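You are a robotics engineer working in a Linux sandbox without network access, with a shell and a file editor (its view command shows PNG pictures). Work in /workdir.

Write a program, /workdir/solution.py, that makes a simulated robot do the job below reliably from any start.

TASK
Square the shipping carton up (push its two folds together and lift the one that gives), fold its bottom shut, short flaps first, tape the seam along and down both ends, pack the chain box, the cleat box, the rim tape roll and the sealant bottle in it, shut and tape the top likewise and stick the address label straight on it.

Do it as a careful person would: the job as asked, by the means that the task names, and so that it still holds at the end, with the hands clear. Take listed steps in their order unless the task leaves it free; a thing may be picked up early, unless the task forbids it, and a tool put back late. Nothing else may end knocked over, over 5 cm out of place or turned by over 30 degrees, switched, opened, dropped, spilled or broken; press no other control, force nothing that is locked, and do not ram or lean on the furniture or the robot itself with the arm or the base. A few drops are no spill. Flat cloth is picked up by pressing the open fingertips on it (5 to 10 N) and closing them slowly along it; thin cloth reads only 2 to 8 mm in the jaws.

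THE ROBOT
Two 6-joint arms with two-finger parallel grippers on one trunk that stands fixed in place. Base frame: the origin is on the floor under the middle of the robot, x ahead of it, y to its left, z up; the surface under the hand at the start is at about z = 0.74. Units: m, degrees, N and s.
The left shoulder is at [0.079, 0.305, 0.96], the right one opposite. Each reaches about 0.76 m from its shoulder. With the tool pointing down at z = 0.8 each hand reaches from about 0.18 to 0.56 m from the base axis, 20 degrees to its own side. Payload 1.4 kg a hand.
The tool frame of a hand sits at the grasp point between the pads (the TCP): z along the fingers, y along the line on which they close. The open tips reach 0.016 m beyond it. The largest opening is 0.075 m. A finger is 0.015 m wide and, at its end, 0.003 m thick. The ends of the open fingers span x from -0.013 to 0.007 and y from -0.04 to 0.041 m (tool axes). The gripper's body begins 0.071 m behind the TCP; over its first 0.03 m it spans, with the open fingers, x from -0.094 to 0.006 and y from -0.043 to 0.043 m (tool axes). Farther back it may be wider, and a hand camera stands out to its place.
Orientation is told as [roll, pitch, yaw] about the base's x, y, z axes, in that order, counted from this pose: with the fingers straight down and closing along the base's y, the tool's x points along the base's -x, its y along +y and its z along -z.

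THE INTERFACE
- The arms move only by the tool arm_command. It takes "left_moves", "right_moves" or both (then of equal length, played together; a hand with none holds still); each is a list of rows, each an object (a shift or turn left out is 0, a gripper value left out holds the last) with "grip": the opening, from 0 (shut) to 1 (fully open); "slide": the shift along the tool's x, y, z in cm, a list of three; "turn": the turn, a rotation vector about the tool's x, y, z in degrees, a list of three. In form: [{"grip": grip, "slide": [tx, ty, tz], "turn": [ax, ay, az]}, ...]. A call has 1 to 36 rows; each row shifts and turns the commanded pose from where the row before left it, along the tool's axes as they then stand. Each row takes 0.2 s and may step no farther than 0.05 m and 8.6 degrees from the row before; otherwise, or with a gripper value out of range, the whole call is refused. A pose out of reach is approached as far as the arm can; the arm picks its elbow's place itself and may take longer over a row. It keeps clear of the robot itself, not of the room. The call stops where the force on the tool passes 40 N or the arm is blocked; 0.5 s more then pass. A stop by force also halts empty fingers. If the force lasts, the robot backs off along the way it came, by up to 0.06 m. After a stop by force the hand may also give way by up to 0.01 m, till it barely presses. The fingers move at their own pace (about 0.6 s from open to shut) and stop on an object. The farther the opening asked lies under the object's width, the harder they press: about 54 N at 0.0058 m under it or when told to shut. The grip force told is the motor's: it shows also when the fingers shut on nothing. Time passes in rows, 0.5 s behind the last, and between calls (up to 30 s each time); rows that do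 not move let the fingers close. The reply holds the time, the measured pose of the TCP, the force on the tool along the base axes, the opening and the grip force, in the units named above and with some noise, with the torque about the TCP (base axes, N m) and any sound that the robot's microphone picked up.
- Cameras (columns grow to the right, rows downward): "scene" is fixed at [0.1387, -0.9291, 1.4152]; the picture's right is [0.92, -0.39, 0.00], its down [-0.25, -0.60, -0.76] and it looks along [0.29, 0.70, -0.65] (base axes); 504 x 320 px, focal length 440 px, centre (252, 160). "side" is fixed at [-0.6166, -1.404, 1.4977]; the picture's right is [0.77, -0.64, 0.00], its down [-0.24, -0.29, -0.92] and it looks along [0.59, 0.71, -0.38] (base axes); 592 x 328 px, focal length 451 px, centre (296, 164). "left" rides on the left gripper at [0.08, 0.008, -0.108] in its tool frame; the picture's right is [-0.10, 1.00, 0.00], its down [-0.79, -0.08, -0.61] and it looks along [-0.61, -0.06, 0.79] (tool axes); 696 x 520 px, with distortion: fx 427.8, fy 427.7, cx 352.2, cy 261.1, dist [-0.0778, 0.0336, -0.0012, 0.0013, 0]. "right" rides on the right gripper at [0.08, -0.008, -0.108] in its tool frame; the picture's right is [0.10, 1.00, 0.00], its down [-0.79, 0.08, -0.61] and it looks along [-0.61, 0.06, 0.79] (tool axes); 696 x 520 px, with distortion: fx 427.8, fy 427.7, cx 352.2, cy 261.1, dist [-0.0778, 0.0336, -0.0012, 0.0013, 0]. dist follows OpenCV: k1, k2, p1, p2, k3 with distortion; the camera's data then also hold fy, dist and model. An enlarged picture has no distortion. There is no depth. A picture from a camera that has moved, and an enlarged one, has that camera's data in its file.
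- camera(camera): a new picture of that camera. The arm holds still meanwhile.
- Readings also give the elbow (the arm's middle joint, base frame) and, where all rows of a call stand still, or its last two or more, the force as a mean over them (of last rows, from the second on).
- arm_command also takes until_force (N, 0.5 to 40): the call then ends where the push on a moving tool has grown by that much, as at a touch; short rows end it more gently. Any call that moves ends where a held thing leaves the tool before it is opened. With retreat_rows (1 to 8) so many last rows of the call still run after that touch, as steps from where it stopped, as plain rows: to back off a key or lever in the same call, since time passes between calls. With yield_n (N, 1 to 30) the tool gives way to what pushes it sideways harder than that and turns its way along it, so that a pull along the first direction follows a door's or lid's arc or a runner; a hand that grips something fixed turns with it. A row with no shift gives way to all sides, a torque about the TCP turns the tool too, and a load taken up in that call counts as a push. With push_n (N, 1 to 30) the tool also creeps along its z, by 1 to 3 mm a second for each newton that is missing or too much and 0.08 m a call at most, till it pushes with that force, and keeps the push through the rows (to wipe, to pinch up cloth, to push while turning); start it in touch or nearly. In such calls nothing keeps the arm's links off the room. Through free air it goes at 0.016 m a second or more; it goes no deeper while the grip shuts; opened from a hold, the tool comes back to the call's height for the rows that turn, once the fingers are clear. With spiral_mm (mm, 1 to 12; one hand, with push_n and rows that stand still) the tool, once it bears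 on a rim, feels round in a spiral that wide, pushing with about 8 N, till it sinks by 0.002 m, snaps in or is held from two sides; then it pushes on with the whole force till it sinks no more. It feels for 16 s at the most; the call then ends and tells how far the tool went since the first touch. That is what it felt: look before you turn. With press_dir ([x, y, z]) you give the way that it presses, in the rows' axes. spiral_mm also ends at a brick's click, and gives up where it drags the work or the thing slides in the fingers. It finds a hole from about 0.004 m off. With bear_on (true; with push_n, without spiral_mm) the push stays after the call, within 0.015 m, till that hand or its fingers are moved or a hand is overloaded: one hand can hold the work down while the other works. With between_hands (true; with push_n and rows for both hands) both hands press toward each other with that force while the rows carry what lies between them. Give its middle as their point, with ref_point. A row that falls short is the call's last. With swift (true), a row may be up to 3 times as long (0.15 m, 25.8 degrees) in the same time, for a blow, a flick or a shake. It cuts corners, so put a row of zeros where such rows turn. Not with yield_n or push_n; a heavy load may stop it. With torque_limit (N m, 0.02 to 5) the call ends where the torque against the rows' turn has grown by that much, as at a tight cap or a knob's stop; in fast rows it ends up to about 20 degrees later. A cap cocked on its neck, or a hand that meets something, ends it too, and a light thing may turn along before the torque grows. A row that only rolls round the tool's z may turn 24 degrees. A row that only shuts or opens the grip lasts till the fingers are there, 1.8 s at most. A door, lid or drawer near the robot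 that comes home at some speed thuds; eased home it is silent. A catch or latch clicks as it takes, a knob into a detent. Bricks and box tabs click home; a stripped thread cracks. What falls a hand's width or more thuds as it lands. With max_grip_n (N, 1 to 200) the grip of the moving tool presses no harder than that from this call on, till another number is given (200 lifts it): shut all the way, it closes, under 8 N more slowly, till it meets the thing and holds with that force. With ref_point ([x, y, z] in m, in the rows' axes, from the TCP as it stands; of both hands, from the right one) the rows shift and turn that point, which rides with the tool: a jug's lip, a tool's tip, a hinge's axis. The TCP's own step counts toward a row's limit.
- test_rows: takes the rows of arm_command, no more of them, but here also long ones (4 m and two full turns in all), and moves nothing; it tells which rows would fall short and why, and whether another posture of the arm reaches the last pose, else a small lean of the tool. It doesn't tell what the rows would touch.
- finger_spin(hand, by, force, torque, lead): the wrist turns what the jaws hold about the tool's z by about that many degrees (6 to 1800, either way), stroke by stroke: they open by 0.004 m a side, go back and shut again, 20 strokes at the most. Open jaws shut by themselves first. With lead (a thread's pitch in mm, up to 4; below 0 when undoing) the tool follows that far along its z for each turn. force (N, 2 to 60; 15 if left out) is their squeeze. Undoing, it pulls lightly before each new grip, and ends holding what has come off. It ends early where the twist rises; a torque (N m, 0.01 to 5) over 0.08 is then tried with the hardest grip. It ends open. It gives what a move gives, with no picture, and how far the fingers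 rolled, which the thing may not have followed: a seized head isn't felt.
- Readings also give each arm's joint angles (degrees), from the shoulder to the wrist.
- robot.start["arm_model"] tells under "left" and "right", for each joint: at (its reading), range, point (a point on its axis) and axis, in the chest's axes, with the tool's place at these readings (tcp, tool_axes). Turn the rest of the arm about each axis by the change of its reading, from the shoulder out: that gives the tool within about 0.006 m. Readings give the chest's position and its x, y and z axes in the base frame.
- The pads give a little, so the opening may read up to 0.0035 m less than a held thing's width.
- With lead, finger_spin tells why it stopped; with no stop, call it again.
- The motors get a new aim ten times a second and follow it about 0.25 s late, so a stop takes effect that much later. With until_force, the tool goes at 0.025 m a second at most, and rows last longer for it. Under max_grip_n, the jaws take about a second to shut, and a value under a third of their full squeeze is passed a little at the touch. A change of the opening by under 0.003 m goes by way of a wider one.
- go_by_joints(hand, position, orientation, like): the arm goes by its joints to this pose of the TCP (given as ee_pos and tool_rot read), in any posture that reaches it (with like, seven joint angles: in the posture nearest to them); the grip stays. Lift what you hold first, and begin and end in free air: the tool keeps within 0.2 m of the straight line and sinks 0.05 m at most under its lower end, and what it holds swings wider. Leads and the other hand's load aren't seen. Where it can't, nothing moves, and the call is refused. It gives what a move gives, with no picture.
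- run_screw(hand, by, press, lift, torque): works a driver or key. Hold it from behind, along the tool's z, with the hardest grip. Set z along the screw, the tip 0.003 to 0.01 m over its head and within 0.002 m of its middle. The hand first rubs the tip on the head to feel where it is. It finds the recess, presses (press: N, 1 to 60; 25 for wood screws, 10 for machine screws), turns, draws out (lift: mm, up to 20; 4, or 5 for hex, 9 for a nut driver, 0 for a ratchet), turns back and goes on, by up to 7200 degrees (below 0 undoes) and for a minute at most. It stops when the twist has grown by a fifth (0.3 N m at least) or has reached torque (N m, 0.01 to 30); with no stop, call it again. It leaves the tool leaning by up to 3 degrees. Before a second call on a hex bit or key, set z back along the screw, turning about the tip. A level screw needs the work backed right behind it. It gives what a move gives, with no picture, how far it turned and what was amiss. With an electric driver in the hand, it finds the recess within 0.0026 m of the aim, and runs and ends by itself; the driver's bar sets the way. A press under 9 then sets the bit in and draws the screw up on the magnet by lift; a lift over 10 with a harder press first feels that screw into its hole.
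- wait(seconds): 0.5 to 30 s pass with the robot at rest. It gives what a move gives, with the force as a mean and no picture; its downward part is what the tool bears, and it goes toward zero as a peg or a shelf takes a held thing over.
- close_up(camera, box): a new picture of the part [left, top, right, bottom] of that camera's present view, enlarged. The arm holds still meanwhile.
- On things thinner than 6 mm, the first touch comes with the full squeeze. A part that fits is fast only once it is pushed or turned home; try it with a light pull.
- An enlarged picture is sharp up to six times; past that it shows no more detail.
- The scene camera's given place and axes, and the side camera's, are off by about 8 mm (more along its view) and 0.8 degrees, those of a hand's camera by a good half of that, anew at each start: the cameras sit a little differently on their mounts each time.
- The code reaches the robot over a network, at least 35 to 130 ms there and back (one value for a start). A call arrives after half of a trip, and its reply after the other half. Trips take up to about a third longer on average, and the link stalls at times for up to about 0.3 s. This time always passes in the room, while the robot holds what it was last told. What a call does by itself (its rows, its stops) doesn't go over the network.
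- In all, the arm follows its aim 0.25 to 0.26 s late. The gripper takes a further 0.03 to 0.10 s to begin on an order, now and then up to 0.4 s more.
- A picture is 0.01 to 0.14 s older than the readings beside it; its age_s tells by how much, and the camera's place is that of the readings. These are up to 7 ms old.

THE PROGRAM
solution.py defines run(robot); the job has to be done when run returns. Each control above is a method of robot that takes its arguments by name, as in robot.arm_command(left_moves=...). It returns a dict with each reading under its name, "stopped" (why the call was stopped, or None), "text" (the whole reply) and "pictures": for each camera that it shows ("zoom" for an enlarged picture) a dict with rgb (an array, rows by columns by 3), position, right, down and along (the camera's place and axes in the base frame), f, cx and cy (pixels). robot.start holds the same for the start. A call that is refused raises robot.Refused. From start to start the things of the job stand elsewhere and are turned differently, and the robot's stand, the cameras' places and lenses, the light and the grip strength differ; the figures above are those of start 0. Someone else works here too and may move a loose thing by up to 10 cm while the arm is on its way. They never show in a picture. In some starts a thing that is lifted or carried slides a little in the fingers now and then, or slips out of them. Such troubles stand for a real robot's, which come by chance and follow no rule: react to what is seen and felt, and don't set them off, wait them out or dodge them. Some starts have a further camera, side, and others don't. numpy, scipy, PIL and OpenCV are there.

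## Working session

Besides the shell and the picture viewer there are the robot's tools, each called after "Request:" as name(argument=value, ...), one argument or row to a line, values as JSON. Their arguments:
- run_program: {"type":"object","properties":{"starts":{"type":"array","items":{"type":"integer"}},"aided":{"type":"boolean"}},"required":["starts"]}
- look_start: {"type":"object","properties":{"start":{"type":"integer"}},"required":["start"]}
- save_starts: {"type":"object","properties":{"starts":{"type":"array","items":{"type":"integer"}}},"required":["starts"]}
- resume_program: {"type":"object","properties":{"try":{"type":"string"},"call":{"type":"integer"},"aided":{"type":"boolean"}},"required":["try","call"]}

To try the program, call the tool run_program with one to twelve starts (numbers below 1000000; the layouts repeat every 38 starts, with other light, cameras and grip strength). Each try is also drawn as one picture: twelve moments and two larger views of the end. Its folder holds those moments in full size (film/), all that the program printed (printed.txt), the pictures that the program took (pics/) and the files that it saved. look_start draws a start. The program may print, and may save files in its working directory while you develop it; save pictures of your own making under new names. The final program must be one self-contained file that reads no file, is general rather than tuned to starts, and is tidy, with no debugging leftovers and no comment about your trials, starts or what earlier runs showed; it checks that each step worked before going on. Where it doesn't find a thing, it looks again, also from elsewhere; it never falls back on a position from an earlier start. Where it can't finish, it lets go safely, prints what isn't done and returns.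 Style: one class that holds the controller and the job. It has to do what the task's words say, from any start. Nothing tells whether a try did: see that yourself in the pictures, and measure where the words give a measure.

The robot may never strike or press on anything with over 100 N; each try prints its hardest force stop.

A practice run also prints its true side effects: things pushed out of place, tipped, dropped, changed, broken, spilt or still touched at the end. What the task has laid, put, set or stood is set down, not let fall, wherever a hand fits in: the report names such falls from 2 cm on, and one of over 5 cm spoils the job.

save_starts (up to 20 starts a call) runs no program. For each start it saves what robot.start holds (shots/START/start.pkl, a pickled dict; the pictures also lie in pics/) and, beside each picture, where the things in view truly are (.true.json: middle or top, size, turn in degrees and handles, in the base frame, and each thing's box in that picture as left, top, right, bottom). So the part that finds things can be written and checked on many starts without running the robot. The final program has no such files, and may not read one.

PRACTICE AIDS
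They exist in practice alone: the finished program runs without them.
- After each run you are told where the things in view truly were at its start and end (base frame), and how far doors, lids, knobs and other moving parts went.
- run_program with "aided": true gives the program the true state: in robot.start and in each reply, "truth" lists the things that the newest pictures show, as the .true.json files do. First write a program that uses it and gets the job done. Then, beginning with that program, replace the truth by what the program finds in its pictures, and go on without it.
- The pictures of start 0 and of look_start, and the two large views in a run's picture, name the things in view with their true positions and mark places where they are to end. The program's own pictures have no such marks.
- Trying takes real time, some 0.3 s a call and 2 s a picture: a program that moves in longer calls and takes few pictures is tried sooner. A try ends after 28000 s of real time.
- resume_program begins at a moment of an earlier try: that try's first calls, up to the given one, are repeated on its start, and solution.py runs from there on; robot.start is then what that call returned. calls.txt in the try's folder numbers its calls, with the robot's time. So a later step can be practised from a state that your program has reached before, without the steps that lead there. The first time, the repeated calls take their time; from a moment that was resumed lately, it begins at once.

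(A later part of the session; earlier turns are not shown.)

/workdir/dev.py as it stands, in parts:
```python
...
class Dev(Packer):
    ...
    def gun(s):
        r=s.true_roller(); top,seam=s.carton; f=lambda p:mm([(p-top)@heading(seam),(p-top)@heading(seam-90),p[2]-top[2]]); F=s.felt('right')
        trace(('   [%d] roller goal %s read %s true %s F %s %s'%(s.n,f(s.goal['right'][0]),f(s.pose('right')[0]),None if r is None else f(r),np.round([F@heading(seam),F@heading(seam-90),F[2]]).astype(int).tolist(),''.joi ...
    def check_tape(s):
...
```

```bash
cd /workdir && T(){ sed -n "/== $2 /,/== $(($2+1)) /p" runs/068_start$1/trace.txt | sed 's/^   //; s/roller goal //; s/heard: //' | grep -v let_go: | cut -c1-${3:-130}; }; echo 31; T 31 6 | sed -n '2,52p'; echo 4; T 4 6 | sed -n '2,44p' | grep -v take_gun
```

```text
31
[245] found carton 4v 0.93/568 u0.3 [394 -151 737] 136 [1 0 92 92 52 53] err [4 -1 -4] 1.2
[251] found tape gun 3v 0.86/219 u0.4 [457 -623 769] 10  err [1 2 0] 0.4
[253] take_gun:1369 |r [360 -662 844] e[1 -2 3] a1 F[0 0 0] w75
[254] glance tape gun 1v 1.00/99 u0.6 [458 -626 770] 10  err [1 -1 1] 0.3
[255] take_gun:1371 |r [380 -659 801] e[0 0 4] a0 F[1 0 -1] w75
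[256] take_gun:1372 |r [381 -658 796] e[1 0 0] a0 F[1 0 -1] w75
[257] take_gun:1373 |r [392 -655 771] e[0 0 2] a0 F[1 0 -1] w75
[259] take_gun:1381 |r [606 -636 869] e[1 -1 0] a0 F[0 0 0] w22
[263] hold_down:1407 |l [342 -103 1003] e[-6 3 4] a0 F[1 -1 -2] w53 l92 r93 b53 f53
[264] hold_down:1408 |l [342 -104 935] e[-6 2 6] a1 F[2 -2 -17] w52 l92 r93 b90 f90
[266] [-143 0 -50] read [-148 4 -46] true [-145 2 -44] F [0 0 0] 
[267] [-122 0 -50] read [-125 2 -46] true [-124 1 -44] F [0 0 0] 
[268] [-119 0 -50] read [-120 2 -43] true [-117 2 -42] F [5 1 -2] 
[269] [-120 -1 -45] read [-120 0 -42] true [-118 0 -40] F [5 1 -1]  rip
[270] [-120 -1 -3] read [-119 -5 -3] true [-116 -5 -1] F [5 1 -1]  rip rip
[271] [-119 2 13] read [-96 5 12] true [-95 5 14] F [1 0 -1] 
[272] [-100 2 13] read [-89 4 15] true [-87 3 15] F [0 1 -7]  rip
[273] [-90 2 13] read [-89 4 15] true [-86 4 14] F [0 0 -7] 
[274] [-65 -1 15] read [-75 -2 15] true [-71 -2 14] F [1 0 -6]  rip
[275] [-30 0 15] read [-41 -2 15] true [-39 -3 14] F [1 0 -6]  rip
[276] lift_off:1422 |l [336 -102 966] e[-5 3 -3] a1 F[0 0 0] w53
[278] brace:1417 |l [426 -108 959] e[-7 2 4] a0 F[0 0 -1]
[279] brace:1418 |l [425 -111 932] e[-8 0 2] a1 F[0 0 -14]
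[280] [0 1 15] read [-8 -1 15] true [-5 -1 14] F [0 0 -7]  rip
[281] [35 2 15] read [25 -4 15] true [28 -4 14] F [1 -1 -6]  rip
[282] [70 4 15] read [61 -5 13] true [62 -5 14] F [0 0 -6]  rip
[283] [100 7 13] read [89 -1 12] true [92 -1 13] F [2 -1 -5]  rip
[284] [112 8 10] read [126 14 -3] true [129 14 -2] F [1 -2 0]  rip
[285] [126 8 2] read [128 11 3] true [130 10 5] F [0 -1 0] 
[286] [126 8 2] read [127 9 3] true [130 8 3] F [1 -1 1] 
[287] [124 8 -8] read [128 10 -5] true [130 9 -4] F [-1 1 0] 
[288] [118 8 -8] read [116 12 6] true [121 8 2] F [-6 0 -2]  rip
[289] [116 0 -17] read [117 8 -8] true [121 4 -12] F [-5 -1 -1]  rip
[290] [117 -5 -37] read [118 2 -30] true [122 -2 -34] F [-4 -2 0]  rip
[291] [118 -6 -57] read [118 1 -50] true [122 -3 -54] F [-4 -2 0]  rip
[292] [118 -7 -57] read [121 0 -51] true [126 -3 -52] F [-4 0 -1]  snap
[293] [159 0 -40] read [161 4 -37] true [166 4 -35] F [0 0 -1] 
[294] lift_off:1422 |l [419 -109 966] e[-7 1 -2] a1 F[0 0 0]
[298] put_gun_back:1393 |r [395 -654 848] e[3 -2 9] a1 F[0 0 -1] w22
[299] put_gun_back:1394 |r [394 -654 792] e[2 -2 8] a1 F[0 0 -1] w22
[300] put_gun_back:1395 |r [394 -654 778] e[3 -2 9] a1 F[0 0 -1] w22
[301] put_gun_back:1398 |r [390 -653 771] e[-1 -1 2] a1 F[0 0 0] w22
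[303] put_gun_back:1400 |r [361 -659 838] e[2 1 -3] a1 F[-1 0 2] w75
[310] found carton 4v 0.87/411 u0.3 [395 -151 739] 136 [2 1 92 92 91 86] err [3 1 -2] 0.2
tape [25 25 25 25 24 23 21 28 28 28 27 28  0  0 22 22] [2 2 2 2 2 2 2 1 1 1 1 1 0 0 1 1]
     bB=90 fB=90 lB=92 rB=93 fT=1 rT=-0 bW=92 lW=88 rW=88 ([340, -207, 869], -44.0, 90)
== 7 lay the carton down [call 310, t 681, real 683, cpu 56]
4
[362] found carton 4v 0.81/626 u0.4 [413 -149 738] 137 [2 1 92 92 52 53] err [5 3 -3] -0.8
[367] found tape gun 3v 0.94/240 u0.5 [447 -683 771] 9  err [-3 0 2] -0.8
[370] glance tape gun 1v 1.00/96 u0.7 [447 -684 771] 9  err [-4 -1 2] -0.7
[381] hold_down:1407 |l [364 -106 1005] e[-1 -1 6] a0 F[1 -1 -1] w53 l94 r92 b53 f53
[382] hold_down:1408 |l [363 -105 935] e[-1 0 6] a0 F[1 -2 -16] w52 l94 r92 b90 f90
[384] [-144 0 -50] read [-146 3 -52] true [-146 0 -48] F [0 -1 1] 
[385] [-121 0 -50] read [-125 3 -51] true [-122 0 -47] F [0 -1 1] 
[386] [-119 0 -50] read [-118 3 -49] true [-117 0 -47] F [4 0 0] 
[387] [-118 -2 -45] read [-117 2 -49] true [-116 -2 -46] F [5 -1 1]  rip
[388] [-117 -3 -3] read [-117 -3 -6] true [-115 -8 -3] F [5 0 0]  rip
[389] [-117 -1 13] read [-98 1 11] true [-98 -4 14] F [1 0 0] 
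[390] [-98 -1 13] read [-89 1 13] true [-88 -5 14] F [0 0 -6]  rip
[391] [-88 -1 13] read [-90 1 13] true [-88 -4 14] F [0 0 -7] 
[392] [-63 -2 13] read [-78 -2 12] true [-77 -8 14] F [1 -1 -6]  rip
[393] [-28 -1 12] read [-46 -1 12] true [-44 -7 14] F [1 -1 -5]  rip
[394] lift_off:1422 |l [363 -106 967] e[-1 -1 -3] a0 F[0 0 1] w52
[396] brace:1417 |l [450 -109 959] e[-1 -1 4] a0 F[0 0 0]
[397] brace:1418 |l [448 -110 934] e[-2 -2 4] a0 F[0 0 -14]
[398] [2 0 12] read [-10 0 11] true [-9 -7 14] F [1 -1 -5]  rip
[399] [37 0 11] read [28 -2 10] true [29 -10 14] F [1 -2 -5]  rip
[400] [72 1 10] read [64 -2 9] true [64 -10 14] F [2 -2 -4]  rip
[401] [102 3 9] read [95 2 9] true [95 -7 15] F [3 -3 -4]  rip
[402] [114 2 7] read [123 7 -4] true [126 -1 0] F [2 -2 1] 
[403] [128 2 0] read [124 2 0] true [129 -5 4] F [2 -2 2] 
[404] [128 2 0] read [128 2 1] true [131 -6 5] F [2 -3 1] 
[405] [126 2 -10] read [124 3 -9] true [128 -4 -4] F [1 -2 1] 
[406] [120 2 -10] read [93 -6 8] true [97 -13 14] F [0 -4 0]  rip
!! TROUBLE ['tape:1458', 'roll:1432']
[406] at |l [449 -111 934] e[-1 -3 4] a0 F[0 0 -14] |r [341 -90 929] e[15 -24 18] a6 F[-3 -3 0] w22 // rip
     bB=90 fB=90 lB=94 rB=92 bT=1 bW=92 lW=88 rW=88 ([373, -208, 869], -39.0, 90)
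Trying to tape the bottom: the tape gun is caught
[415] put_gun_back:1393 |r [382 -711 843] e[0 0 4] a1 F[0 0 -1] w22
[416] put_gun_back:1394 |r [392 -718 804] e[11 -7 20] a4 F[-1 0 -3] w22
[417] put_gun_back:1395 |r [398 -720 797] e[17 -9 28] a6 F[-2 0 -5] w22
[418] put_gun_back:1398 |r [395 -723 788] e[14 -12 19] a6 F[-1 1 -3] w22
[420] put_gun_back:1400 |r [349 -714 835] e[1 2 -6] a1 F[-1 0 1] w75
```

```bash
cd /workdir && ls && wc -l job.py
```

```text
L.sh
__pycache__
dev.py
e1.py
ed.py
geo.py
job.py
kin.py
l.sh
last.sh
lib.py
lib2.py
log.txt
mont.py
off.py
pics
py
runs
s.sh
shots
show.sh
solution.py
start0
study1.py
study2.py
study3.py
study4.py
tmp
vis.py
1594 job.py
```

```bash
cd /workdir && sed -n 1,420p job.py
```

```text
"""Erects a shipping carton, tapes its bottom, packs it, tapes its top and labels it."""
import contextlib
import functools
import itertools
import math
from types import SimpleNamespace

import cv2
import numpy as np
from scipy.ndimage import gaussian_filter1d
from scipy.spatial.distance import cdist
from scipy.spatial.transform import Rotation

X, Y, Z = np.eye(3)
HANDS = ('left', 'right')
SIDE = {'left': 1, 'right': -1}
NONE = np.zeros(3)

# Arm: link lengths, joint ranges, joint stiffness (N m per radian), how far the links bend, unread, for each degree that
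# a motor gives, and how much each joint moves the hand.
UPPER, FORE, WRIST, PALM, ASIDE, CRANK = 0.264, 0.2521, 0.074, 0.1663, 0.044, 13.77
LOW = np.array([-148., -88, 2, -88, 2, -118])
HIGH = np.array([173., 118, 175, 88, 178, 118])
FLEX = np.array([0.14, 0.14, 0.14, 0.05, 0.07, 0.07])
STIFFNESS = np.array([80, 80, 80, 10, 10, 10]) / (1 + FLEX)
SWAY = np.array([1, 1, 0.8, 0.5, 0.4, 0.2])
TRAIL = 14.5
# Balls around the wrist's motor and the forearm: metres along the motor's axis, shares of the wrist and of the forearm, radius.
ARM_BALLS = np.array([[0.04, 0, 0, 0.035], [0.068, 0, 0, 0.035], *([0, 1, share / 5, 0.045] for share in range(6))])
# The plate that carries the arms, and the mast on it: centre, axes, half sizes.
TRUNK = [(np.array([0.04, 0, 0.8]), np.eye(3), np.array([0.125, 0.45, 0.065])), (np.array([-0.05, 0, 1.3]), np.eye(3), np.array([0.04, 0.04, 0.5]))]
DOWN = np.diag([-1., 1, -1])
SPAN, TIP, CORNER = 0.075, np.array([-0.003, 0, 0.016]), np.array([0.005, 0.003, 0.016])

# Carton: half length and half width between the walls' middles, length of a short wall, wall height, flap length, thickness.
LONG, SHORT, GABLE, WALL, FLAP, BOARD = 0.105, 0.0765, 0.15, 0.106, 0.075, 0.003
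TABLE, CELL, CARD_SPACING = 0.74, 0.005, 0.72
TABLE_TOP = np.array([0.6, 0, TABLE - 0.05]), np.eye(3), np.array([0.45, 1.5, 0.05])
SPOT, SEAM = np.array([0.41, -0.15, TABLE]), 135
HANDOVER = np.array([0.34, 0.05, TABLE])
FLAPS = (('left', False), ('right', False), ('left', True), ('right', True))

# How the hands lean (see tool, told from the seam) while they fold the flaps, by the flaps' angle.
SHORT_LEANS = {'left': {0: (-40, 0, 0), 100: (-48, 0, 0), 150: (-24, -2, 0)},
               'right': {0: (12, 33, 136), 100: (22, 18, 136), 135: (26, 16, 148), 150: (20, 15, 152)}}
LONG_LEANS = {'left': {0: (-46, -26, -26), 90: (-42, -22, -26)}, 'right': {0: (5, 48, 130), 90: (5, 47, 145)}}
PIVOT_LEANS = {'left': (-50, 0, -45), 'right': (24, 42, 0)}

# Standing up: share of the way and of the turn, lift, tilt of the carton, pitch of the hand.
STANDING_UP = ((0, 0, 0, 0, 30), (0.05, 0, 0, 15, 33), (0.25, 0.1, 0.01, 30, 42), (0.6, 0.5, 0.015, 42, 53),
               (1, 1, 0.012, 52, 63), (1, 1, 0, 62, 68), (1, 1, 0, 78, 74), (1, 1, 0, 90, 80))
# Laying down: the fingertips' place across the seam, their height, their squeeze and their distance from the walls.
LAYING_DOWN = ((-0.04, 0.118, 0), (-0.04, 0.118, 6), (-0.03, 0.17, 6), (-0.015, 0.2, 6), (0.015, 0.195, 6), (0.03, 0.116, 6),
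               (0.03, 0.118, 0), (0.03, 0.13, 0, 0.03))

# Goods: half sizes, weight, and how far under their top the fingertips take them.
GOODS = {'chain box': (np.array([0.0525, 0.025, 0.014]), 2, 0.014), 'cleat box': (np.array([0.035, 0.0225, 0.013]), 0.8, 0.013),
         'rim tape roll': (np.array([0.028, 0.028, 0.0135]), 0.3, 0.013), 'sealant bottle': (np.array([0.018, 0.018, 0.037]), 0.6, 0.032)}
ROUND = ('rim tape roll', 'sealant bottle')
# How they go in: the fingertips' place along and across the seam, the hand's lean and turn, and the grip's offset from the middle.
PACKING = {'chain box': (0.036, 0.022, 15, -13, -0.003), 'cleat box': (-0.058, 0.008, 18, 175, 0),
           'rim tape roll': (0.043, -0.04, 6, 83, 0.001), 'sealant bottle': (-0.012, -0.048, 3, 88, 0.001)}

# Tape gun, in its own axes (x from the handle to the roller, z up as it lies): where it is held, its roller and its bulk.
GUN_GRASP, ROLLER, ROLLER_RADIUS = np.array([-0.07, -0.017, 0]), np.array([0.1415, -0.051, 0]), 0.012
GUN_HOLD = Rotation.from_euler('xy', [180, -25], degrees=True).as_matrix()
GUN_BALLS = np.array([[-0.14, -0.017, 0, 0.02], [-0.11, -0.017, 0, 0.02], [-0.04, -0.017, 0, 0.02], [0.036, 0.009, 0, 0.058],
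                      [0.1, -0.025, 0, 0.03], [0.1415, -0.051, -0.016, 0.015], [0.1415, -0.051, 0.016, 0.015]])

# Label: the fingertips' distance from its middle and their height, as they peel it off and as they lay it on.
PEELING = ((0.082, 0.005), (0.057, 0), (0.042, 0), (0.045, 0.01), (0.052, 0.04), (0.062, 0.09))
LAYING = ((0.011, 0.09), (0.011, 0.07), (0.024, 0.055), (0.034, 0.035), (0.039, 0.011))

# Colours: hue angle and its leeway, and half of the usual strength, in the plane of log(red / green) and log(blue / green).
COLOURS = {'brown': (-55, 20, 0.26), 'yellow': (-79, 12, 0.7), 'red': (-3, 25, 0.55), 'blue': (140, 28, 0.4), 'green': (-150, 30, 0.35)}
# How far a camera's model may be off: joints (degrees), mount (mm and degrees) and the arm's base (mm).
ARM_DOUBT = np.array([0.6, 0.5, 0.5, 2.7, 1.6, 3, 0.8, 0.4, 1.2, 0.3, 0.3, 0.3, 11, 4, 4])
FIXED_DOUBT = np.array([0, 0, 0, 0, 0, 0, 10, 10, 10, 0.7, 0.7, 0.7, 0, 0, 0])


def unit(v):
    return np.asarray(v, float) / math.hypot(*v)


def sin(degrees):
    return math.sin(math.radians(degrees))


def cos(degrees):
    return math.cos(math.radians(degrees))


def heading(azimuth):
    return np.array([cos(azimuth), sin(azimuth), 0.])


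def azimuth(v):
    return math.degrees(math.atan2(v[1], v[0]))


def wrap(angle, period=360):
    return (angle + period / 2) % period - period / 2


def cross(a, b):
    return np.array([a[1] * b[2] - a[2] * b[1], a[2] * b[0] - a[0] * b[2], a[0] * b[1] - a[1] * b[0]])


def spin(vector):
    """Rotation matrix for a rotation vector in degrees."""
    return cv2.Rodrigues(np.radians(np.asarray(vector, float)))[0]


def turn(axis, degrees):
    return spin(unit(axis) * degrees)


def turn_between(a, b):
    """Rotation vector, in degrees and in the axes of a, that takes frame a to frame b."""
    return Rotation.from_matrix(a.T @ b).as_rotvec(degrees=True)


def frame(z, x):
    z = unit(z)
    x = unit(x - z * np.dot(x, z))
    return np.array([x, cross(z, x), z]).T


def tool(bearing, along, across, camera):
    """Tool axes: the fingers lean along a bearing and to the right of it; the camera's side is turned from it."""
    lean = heading(bearing) * along + heading(bearing - 90) * across
    return spin(cross(lean, Z)) @ frame(-Z, heading(bearing + camera))


def proud(axes, way):
    """How far the corners of the shut fingertips stand out beyond their middle, along a way."""
    return np.abs(way @ axes) @ [0.008, 0.003, 0]


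def blend(table, key):
    """The row of a table {key: values} at this key, interpolated."""
    return [np.interp(key, list(table), column) for column in zip(*table.values())]


def forward(hand, q):
    """Joint points, joint axes, TCP and tool axes for six joint angles."""
    side = SIDE[hand]
    out = heading(-side * q[0])
    across = np.array([-out[1], out[0], 0])
    upper, fore, wrist = (out * sin(a) + Z * cos(a) for a in (q[1], q[1] + q[2] - CRANK, q[1] + q[2] + q[3]))
    base = np.array([0.06, 0.3 * side, 0.96])
    shoulder = base + 0.02 * out
    elbow = shoulder + UPPER * upper
    pitch = elbow + FORE * fore
    yaw = pitch + WRIST * wrist
    axis = cross(across, wrist)
    z = wrist * sin(q[4]) - side * across * cos(q[4])
    x = axis * cos(q[5]) - side * cross(z, axis) * sin(q[5])
    return (np.array([base, shoulder, elbow, pitch, yaw, yaw]),
            np.array([-side * Z, across, across, across, -side * axis, -side * z]),
            yaw + PALM * z + ASIDE * x, np.array([x, cross(z, x), z]).T)


def inverse(hand, tcp, axes):
    """Joint angles for a pose of the TCP, and how many degrees they keep from their limits."""
    side = SIDE[hand]
    x, z = axes[:, 0], axes[:, 2]
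    yaw = tcp - ASIDE * x - PALM * z - [0.06, 0.3 * side, 0.96]
    out = unit([yaw[0], yaw[1], 0])
    across = np.array([-out[1], out[0], 0])
    wrist = unit(z - across * (z @ across))
    pitch = yaw - WRIST * wrist
    ahead, up = pitch @ out - 0.02, pitch[2]
    span = math.hypot(ahead, up)
    bend = math.degrees(math.acos(min(max((span ** 2 - UPPER ** 2 - FORE ** 2) / (2 * UPPER * FORE), -1), 1)))
    lean = azimuth([up, ahead]) - azimuth([UPPER + FORE * cos(bend), FORE * sin(bend)])
    axis = cross(across, wrist)
    q = np.array([-side * azimuth(out), lean, bend + CRANK, wrap(azimuth([wrist[2], wrist @ out]) - lean - bend - CRANK),
                  90 + side * azimuth([z @ wrist, z @ across]), -side * azimuth([axis @ x, cross(axis, x) @ z])])
    return q, min(*(q - LOW), *(HIGH - q), bend - 15 - 1000 * max(span - UPPER - FORE, 0))


def hand_balls(opening):
    """Balls (x, y, z, radius in tool axes) that fill the gripper; the first 30 are the fingers."""
    balls = []
    for s in (1, -1):
        y = s * opening / 2
        balls += [np.linspace([0.001, y + s * 0.005, -0.004, 0.004], [-0.006, y + s * 0.012, -0.065, 0.012], 5),
                  np.linspace([-0.03, y + s * 0.005, 0, 0.004], [-0.088, y + s * 0.012, -0.055, 0.012], 6),
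                  [[-0.04, y + s * 0.012, -0.05, 0.012]], [[x, y + s * 0.002, z, 0.002] for x, z in ((0.003, 0.014), (-0.009, 0.014), (-0.017, 0.008))]]
    balls += [np.linspace([-0.012, y, -0.075, 0.016], [-0.083, y, -0.075, 0.016], 4) for y in (-0.03, 0, 0.03)]
    balls += [np.linspace([-0.046, 0, -0.11, 0.031], [-0.046, 0, -0.18, 0.031], 3), [[-0.085, 0, -0.098, 0.016]],
              np.linspace([0, 0, -0.124, 0.007], [0.06, 0, -0.124, 0.007], 4), [[0.085, 0, -0.121, 0.02]]]
    return np.vstack(balls)


def arm_balls(hand, q, held):
    """The balls of the hand (held, in tool axes), the wrist and the forearm in the base frame."""
    points, joint_axes, tcp, axes = forward(hand, q)
    balls = np.concatenate([held, ARM_BALLS])
    balls[:len(held), :3] = tcp + held[:, :3] @ axes.T
    balls[len(held):, :3] = points[4] + ARM_BALLS[:, :3] @ [SIDE[hand] * joint_axes[4], points[3] - points[4], points[2] - points[3]]
    return balls


def pillar(hand, q):
    """The balls of an arm's base and upper arm."""
    points = forward(hand, q)[0]
    return np.insert(np.vstack([points[0] - Z * 0.06, np.linspace(points[1], points[2], 7)]), 3, 0.045, axis=1)


def box_gaps(balls, boxes):
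    """How far each ball is from the nearest of the boxes (centres, axes, half sizes)."""
    centres, axes, halves = boxes
    out = np.abs(axes.transpose(0, 2, 1) @ (balls[:, :3].T - centres[..., None])) - halves[..., None]
    return (np.sqrt((np.maximum(out, 0) ** 2).sum(1)) + np.minimum(out.max(1), 0)).min(0) - balls[:, 3]


def ball_gap(a, b):
    return (cdist(a[:, :3], b[:, :3]) - a[:, 3:] - b[:, 3]).min()


def hidden(points, eye, boxes):
    """Which of the points one of the boxes hides from an eye."""
    rays = points[:, None] + unit(eye - points.mean(0)) * np.arange(0.012, min(np.linalg.norm(eye - points[0]), 0.3), 0.012)[:, None]
    return box_gaps(np.insert(rays.reshape(-1, 3), 3, 0.004, axis=1), boxes).reshape(len(points), -1).min(1) < 0


def block(x, y, z):
    return np.array(list(itertools.product(x, y, z)), float)


def drum(radius, z, x=0., y=0.):
    return np.array([[x + radius * cos(a), y + radius * sin(a), end] for end in z for a in range(0, 360, 20)])


def tube_shape(angle):
    """The carton as it comes, lying on a long wall with the short ones at this angle; x runs from that wall's middle to the right fold."""
    rise, normal = X * cos(angle) + Z * sin(angle), Z * cos(angle) - X * sin(angle)
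    left, right = Z * 0.004 - X * LONG, Z * 0.004 + X * LONG
    walls = ((left, X, 2 * LONG, -Z, 0.128), (right, rise, GABLE, -normal, 0.124),
             (left, rise, GABLE, normal, 0.124), (left + rise * GABLE, X, 2 * LONG, Z, 0.128))
    return [start + block((slot, length - slot), (-half, half), (0, BOARD)) @ [way, Y, out]
            for start, way, length, out, tip in walls for slot, half in ((0, WALL / 2), (BOARD, tip))], []


def carton_shape(foot, skew, sway, *angles):
    """The open carton on flaps of length foot, x along the seam; angles of the left and right short and long flaps."""
    ends, sides = X * LONG, (Y * cos(skew) + X * sin(skew)) * SHORT
    corners = np.array([ends * a * (1 + BOARD / 2 / LONG) + sides * b * (1 + BOARD / 2 / SHORT) for a in (1, -1) for b in (1, -1)])
    top = Y * sway + Z * (foot + WALL + 0.001)
    parts = [np.vstack([corners, corners + Y * sway + Z * foot, corners + top])]
    for angle, out, edge, low in zip(angles, (ends, -ends, -sides, sides), (sides, sides, ends, ends), (0.004, 0.004, 0, 0)):
        along, normal = Z * cos(angle) - unit(out) * sin(angle), unit(out) * cos(angle) + Z * sin(angle)
        parts.append(top - Z * low + out + block((-1, 1), (0, FLAP), (-BOARD / 2, BOARD / 2)) @ np.array([edge - unit(edge) * BOARD, along, normal]))
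    return parts, []


def box_shape(name):
    """One of the boxes, which have a white stripe along an edge of their top."""
    x, y, z = np.outer(GOODS[name][0] - [0, 0.0007, 0.0012], (-1, 1))
    stripe = y[0] + 0.004
    return [block(x, (stripe, y[1]), z), block(x, (y[0], y[0] + 0.0003), z)], [block(x, (y[0], stripe), (z[1], z[1] + 0.0003))]


def bottle_shape():
    return ([drum(0.01, (0.025, 0.037)), drum(0.018, (0.003, 0.01)), drum(0.018, (-0.03, -0.026))],
            [drum(0.018, (-0.037, -0.03)), drum(0.018, (-0.026, 0.003)), np.vstack([drum(0.018, (0.01, 0.015)), drum(0.01, [0.025])])])


def finger_shape(opening):
    blade = [[0.005, 0, 0.016], [0.005, 0.0025, 0.016], [-0.0055, 0, 0.014], [-0.048, 0, -0.035], [0.007, 0.008, -0.02], [0.007, 0, -0.047]]
    wedge = [[0.007, 0, 0.003], [0.006, 0.0305, -0.068], [0.006, 0, -0.068], [-0.06, 0, -0.068]]
    return [(np.array(part) + Y * opening / 2) * [1, side, 1] for part in (blade, wedge) for side in (1, -1)], []


LABEL = block((-0.038, 0.038), (-0.057, 0.057), [0])
# What can be found in pictures: its colour, and a function that gives its convex parts of that colour and its other parts.
SHAPES = {
    'flat carton': ('brown', tube_shape), 'carton': ('brown', carton_shape), 'sealant bottle': ('green', bottle_shape),
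    'fingers': ('black', finger_shape), 'card': ('white', lambda: ([block((0, 0.306), (-0.21, 0.21), (-0.003, 0))], [])),
    'chain box': ('blue', lambda: box_shape('chain box')), 'cleat box': ('red', lambda: box_shape('cleat box')),
    'rim tape roll': ('yellow', lambda: ([drum(0.0275, (-0.0135, 0.0135))], [])),
    'tape gun': ('red', lambda: ([block((-0.151, -0.023), (-0.0275, -0.0075), (-0.014, 0.016)), drum(0.0354, (0.024, 0.026), 0.0364, 0.01)],
                                 [drum(0.055, (-0.025, 0.024), 0.0364, 0.01)])),
    'address label': ('white', lambda: ([LABEL], [block((-0.06, 0.06), (-0.034, 0.084), (-0.075, 0))])),
    'loose label': ('white', lambda: ([LABEL], []))}


def axes_of(pose):
    """A pose is x, y, z, yaw, pitch and roll, and then whatever else the thing's shape depends on."""
    return spin(Z * pose[3]) @ spin(Y * pose[4]) @ spin(X * pose[5])


def doubt_of(name, pose):
    """How far the pose of a thing that stands on the table may be off; a round one has no yaw to be found."""
    shape = {'carton': [0, 5, 0.002, 4, 4, 4, 4], 'flat carton': 0.1 * pose[6:]}.get(name, [])
    return np.r_[0.02, 0.02, 0.0005, 10 * (name not in ROUND or pose[4] != 0), 0, 0, shape]


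def solids(name, pose):
    """The corners of a thing's parts in the base frame, and for each part its range of them and whether it has the thing's colour."""
    painted, plain = SHAPES[name][1](*pose[6:])
    ends = np.cumsum([0, *map(len, painted + plain)])
    return pose[:3] + np.vstack(painted + plain) @ axes_of(pose).T, [(a, b, i < len(painted)) for i, (a, b) in enumerate(zip(ends, ends[1:]))]


def bounds(name, pose):
    """Boxes (centre, axes, half sizes) that enclose a thing's parts."""
    boxes = []
    if name == 'carton':
        top = pose[6] + WALL
        for angle, out, width in zip(pose[9:], (X * LONG, -X * LONG, -Y * SHORT, Y * SHORT), (SHORT, SHORT, LONG, LONG)):
            along = Z * cos(angle) - unit(out) * sin(angle)
            boxes += [(out + Z * top / 2, frame(Z, out), np.array([BOARD, width, top / 2])),
                      (out + Z * top + along * FLAP / 2, frame(along, unit(out) + Z), np.array([BOARD, width, FLAP / 2]))]
    elif name == 'tape gun':
        boxes = [(np.array([0.036, 0.01, 0]), turn(Z, angle), np.array([0.055, 0.023, 0.028])) for angle in range(0, 180, 45)]
        boxes += [(np.array([x, y, 0]), np.eye(3), np.array(half)) for x, y, *half in ((-0.08, -0.017, 0.075, 0.011, 0.018), (0.11, -0.03, 0.045, 0.035, 0.029))]
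    else:
        parts = sum(SHAPES[name][1](*pose[6:]), [])
        boxes = [((part.max(0) + part.min(0)) / 2, np.eye(3), np.ptp(part, axis=0) / 2)
                 for part in (parts if len(parts) < 4 else [np.vstack(parts)])]
    axes = axes_of(pose)
    return [(pose[:3] + axes @ centre, axes @ own, half) for centre, own, half in boxes]


def stack(boxes):
    return [np.array(part) for part in zip(*boxes)]


def goods_balls(name, pose):
    """Balls that roughly fill one of the goods."""
    half = GOODS[name][0]
    return np.insert(pose[:3] + block(*np.outer(half - min(half), (-1, 0, 1))) @ axes_of(pose).T, 3, min(half), axis=1)


def pixels(view, place, points):
    """Where points show in a view whose camera has this place and these axes."""
    seen = (points - place[0]) @ place[1]
    x, y = np.moveaxis(seen[..., :2] / np.maximum(seen[..., 2:], 0.01), -1, 0)
    k1, k2, p1, p2 = view.distortion
    r = np.minimum(x * x + y * y, 2)
    gain = 1 + k1 * r + k2 * r * r
    return np.stack([x * gain + 2 * p1 * x * y + p2 * (r + 2 * np.minimum(x * x, 2)),
                     y * gain + 2 * p2 * x * y + p1 * (r + 2 * np.minimum(y * y, 2))], -1) * view.focal + view.centre


def sample(image, spots):
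    """The image at these places (rows of them); nothing outside it."""
    return cv2.remap(image, spots.astype(np.float32), None, cv2.INTER_LINEAR)


def paint(image, spots, value):
    cv2.fillConvexPoly(image, cv2.convexHull(np.clip(spots * 16, -1e6, 1e6).round().astype(np.int32)), value, shift=4)


def render(size, spots, corners, parts, eye):
    """A picture with 2 where a thing shows its colour, 1 where it shows its other parts and 0 elsewhere."""
    image = np.zeros(size, np.uint8)
    for a, b, painted in sorted(parts, key=lambda part: -np.linalg.norm(corners[part[0]:part[1]].mean(0) - eye)):
        paint(image, spots[a:b], 1 + painted)
    return image


def colour_map(view, colour):
    """From 0 to 1, how much each pixel has this colour."""
    if colour == 'black':
        return np.clip(1.3 - 1.3 * view.rgb.mean(2, dtype=np.float32) / view.brightness, 0, 1)
    if colour == 'white':
        return np.clip(0.5 + np.log(view.rgb.mean(2, dtype=np.float32) / view.brightness + 0.01), 0, 1)
    hue, leeway, half = COLOURS[colour]
    red, blue = view.tint.astype(np.float32)
    along, aside = red * float(cos(hue)) + blue * float(sin(hue)), blue * float(cos(hue)) - red * float(sin(hue))
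    return np.clip(along / (2 * half), 0, 1) * np.clip(3 - 2.5 * np.abs(aside) / (np.abs(along) * float(np.radians(leeway)) + 0.03), 0, 1)


Trouble = RuntimeError


class Packer:
    """The controller of both arms and the steps of the job."""

    def __init__(self, robot):
        self.robot = robot
        self.reading = robot.start
        self.errors = {camera: np.zeros(15) for camera in robot.start['pictures']}
        self.mount = dict.fromkeys(HANDS, NONE)
        self.point = {hand: TIP for hand in HANDS}
        self.load = {hand: (0, NONE) for hand in HANDS}
        self.cargo = {hand: np.zeros((0, 4)) for hand in HANDS}
        self.things = {}
        self.fixtures = [TABLE_TOP]
        self.lenses = {}
        self.front = self.bare = self.gun_home = None
        self.adrift = set()
        self.heard, self.failures = '', 0
        self.random = np.random.default_rng(0)
        self.sent = {hand: self.read_pose(hand) for hand in HANDS}
        self.goal = {hand: (*self.pose(hand), NONE) for hand in HANDS}

    # ---- arms ----

    def call(self, control, **arguments):
        try:
            reply = getattr(self.robot, control)(**arguments)
        except self.robot.Refused as refusal:
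            raise Trouble(f'the robot refused a move: {refusal}') from refusal
        self.heard += ''.join(line for line in reply.get('text', '').splitlines() if 'heard' in line)
        if 'left_ee_pos' in reply:
            self.reading = reply
        return reply

    def read_pose(self, hand):
        turned = Rotation.from_euler('xyz', self.reading[hand + '_tool_rot'], degrees=True)
        return np.array(self.reading[hand + '_ee_pos']), turned.as_matrix() @ DOWN

    def opening(self, hand):
        return self.reading[hand + '_grip_width']
```

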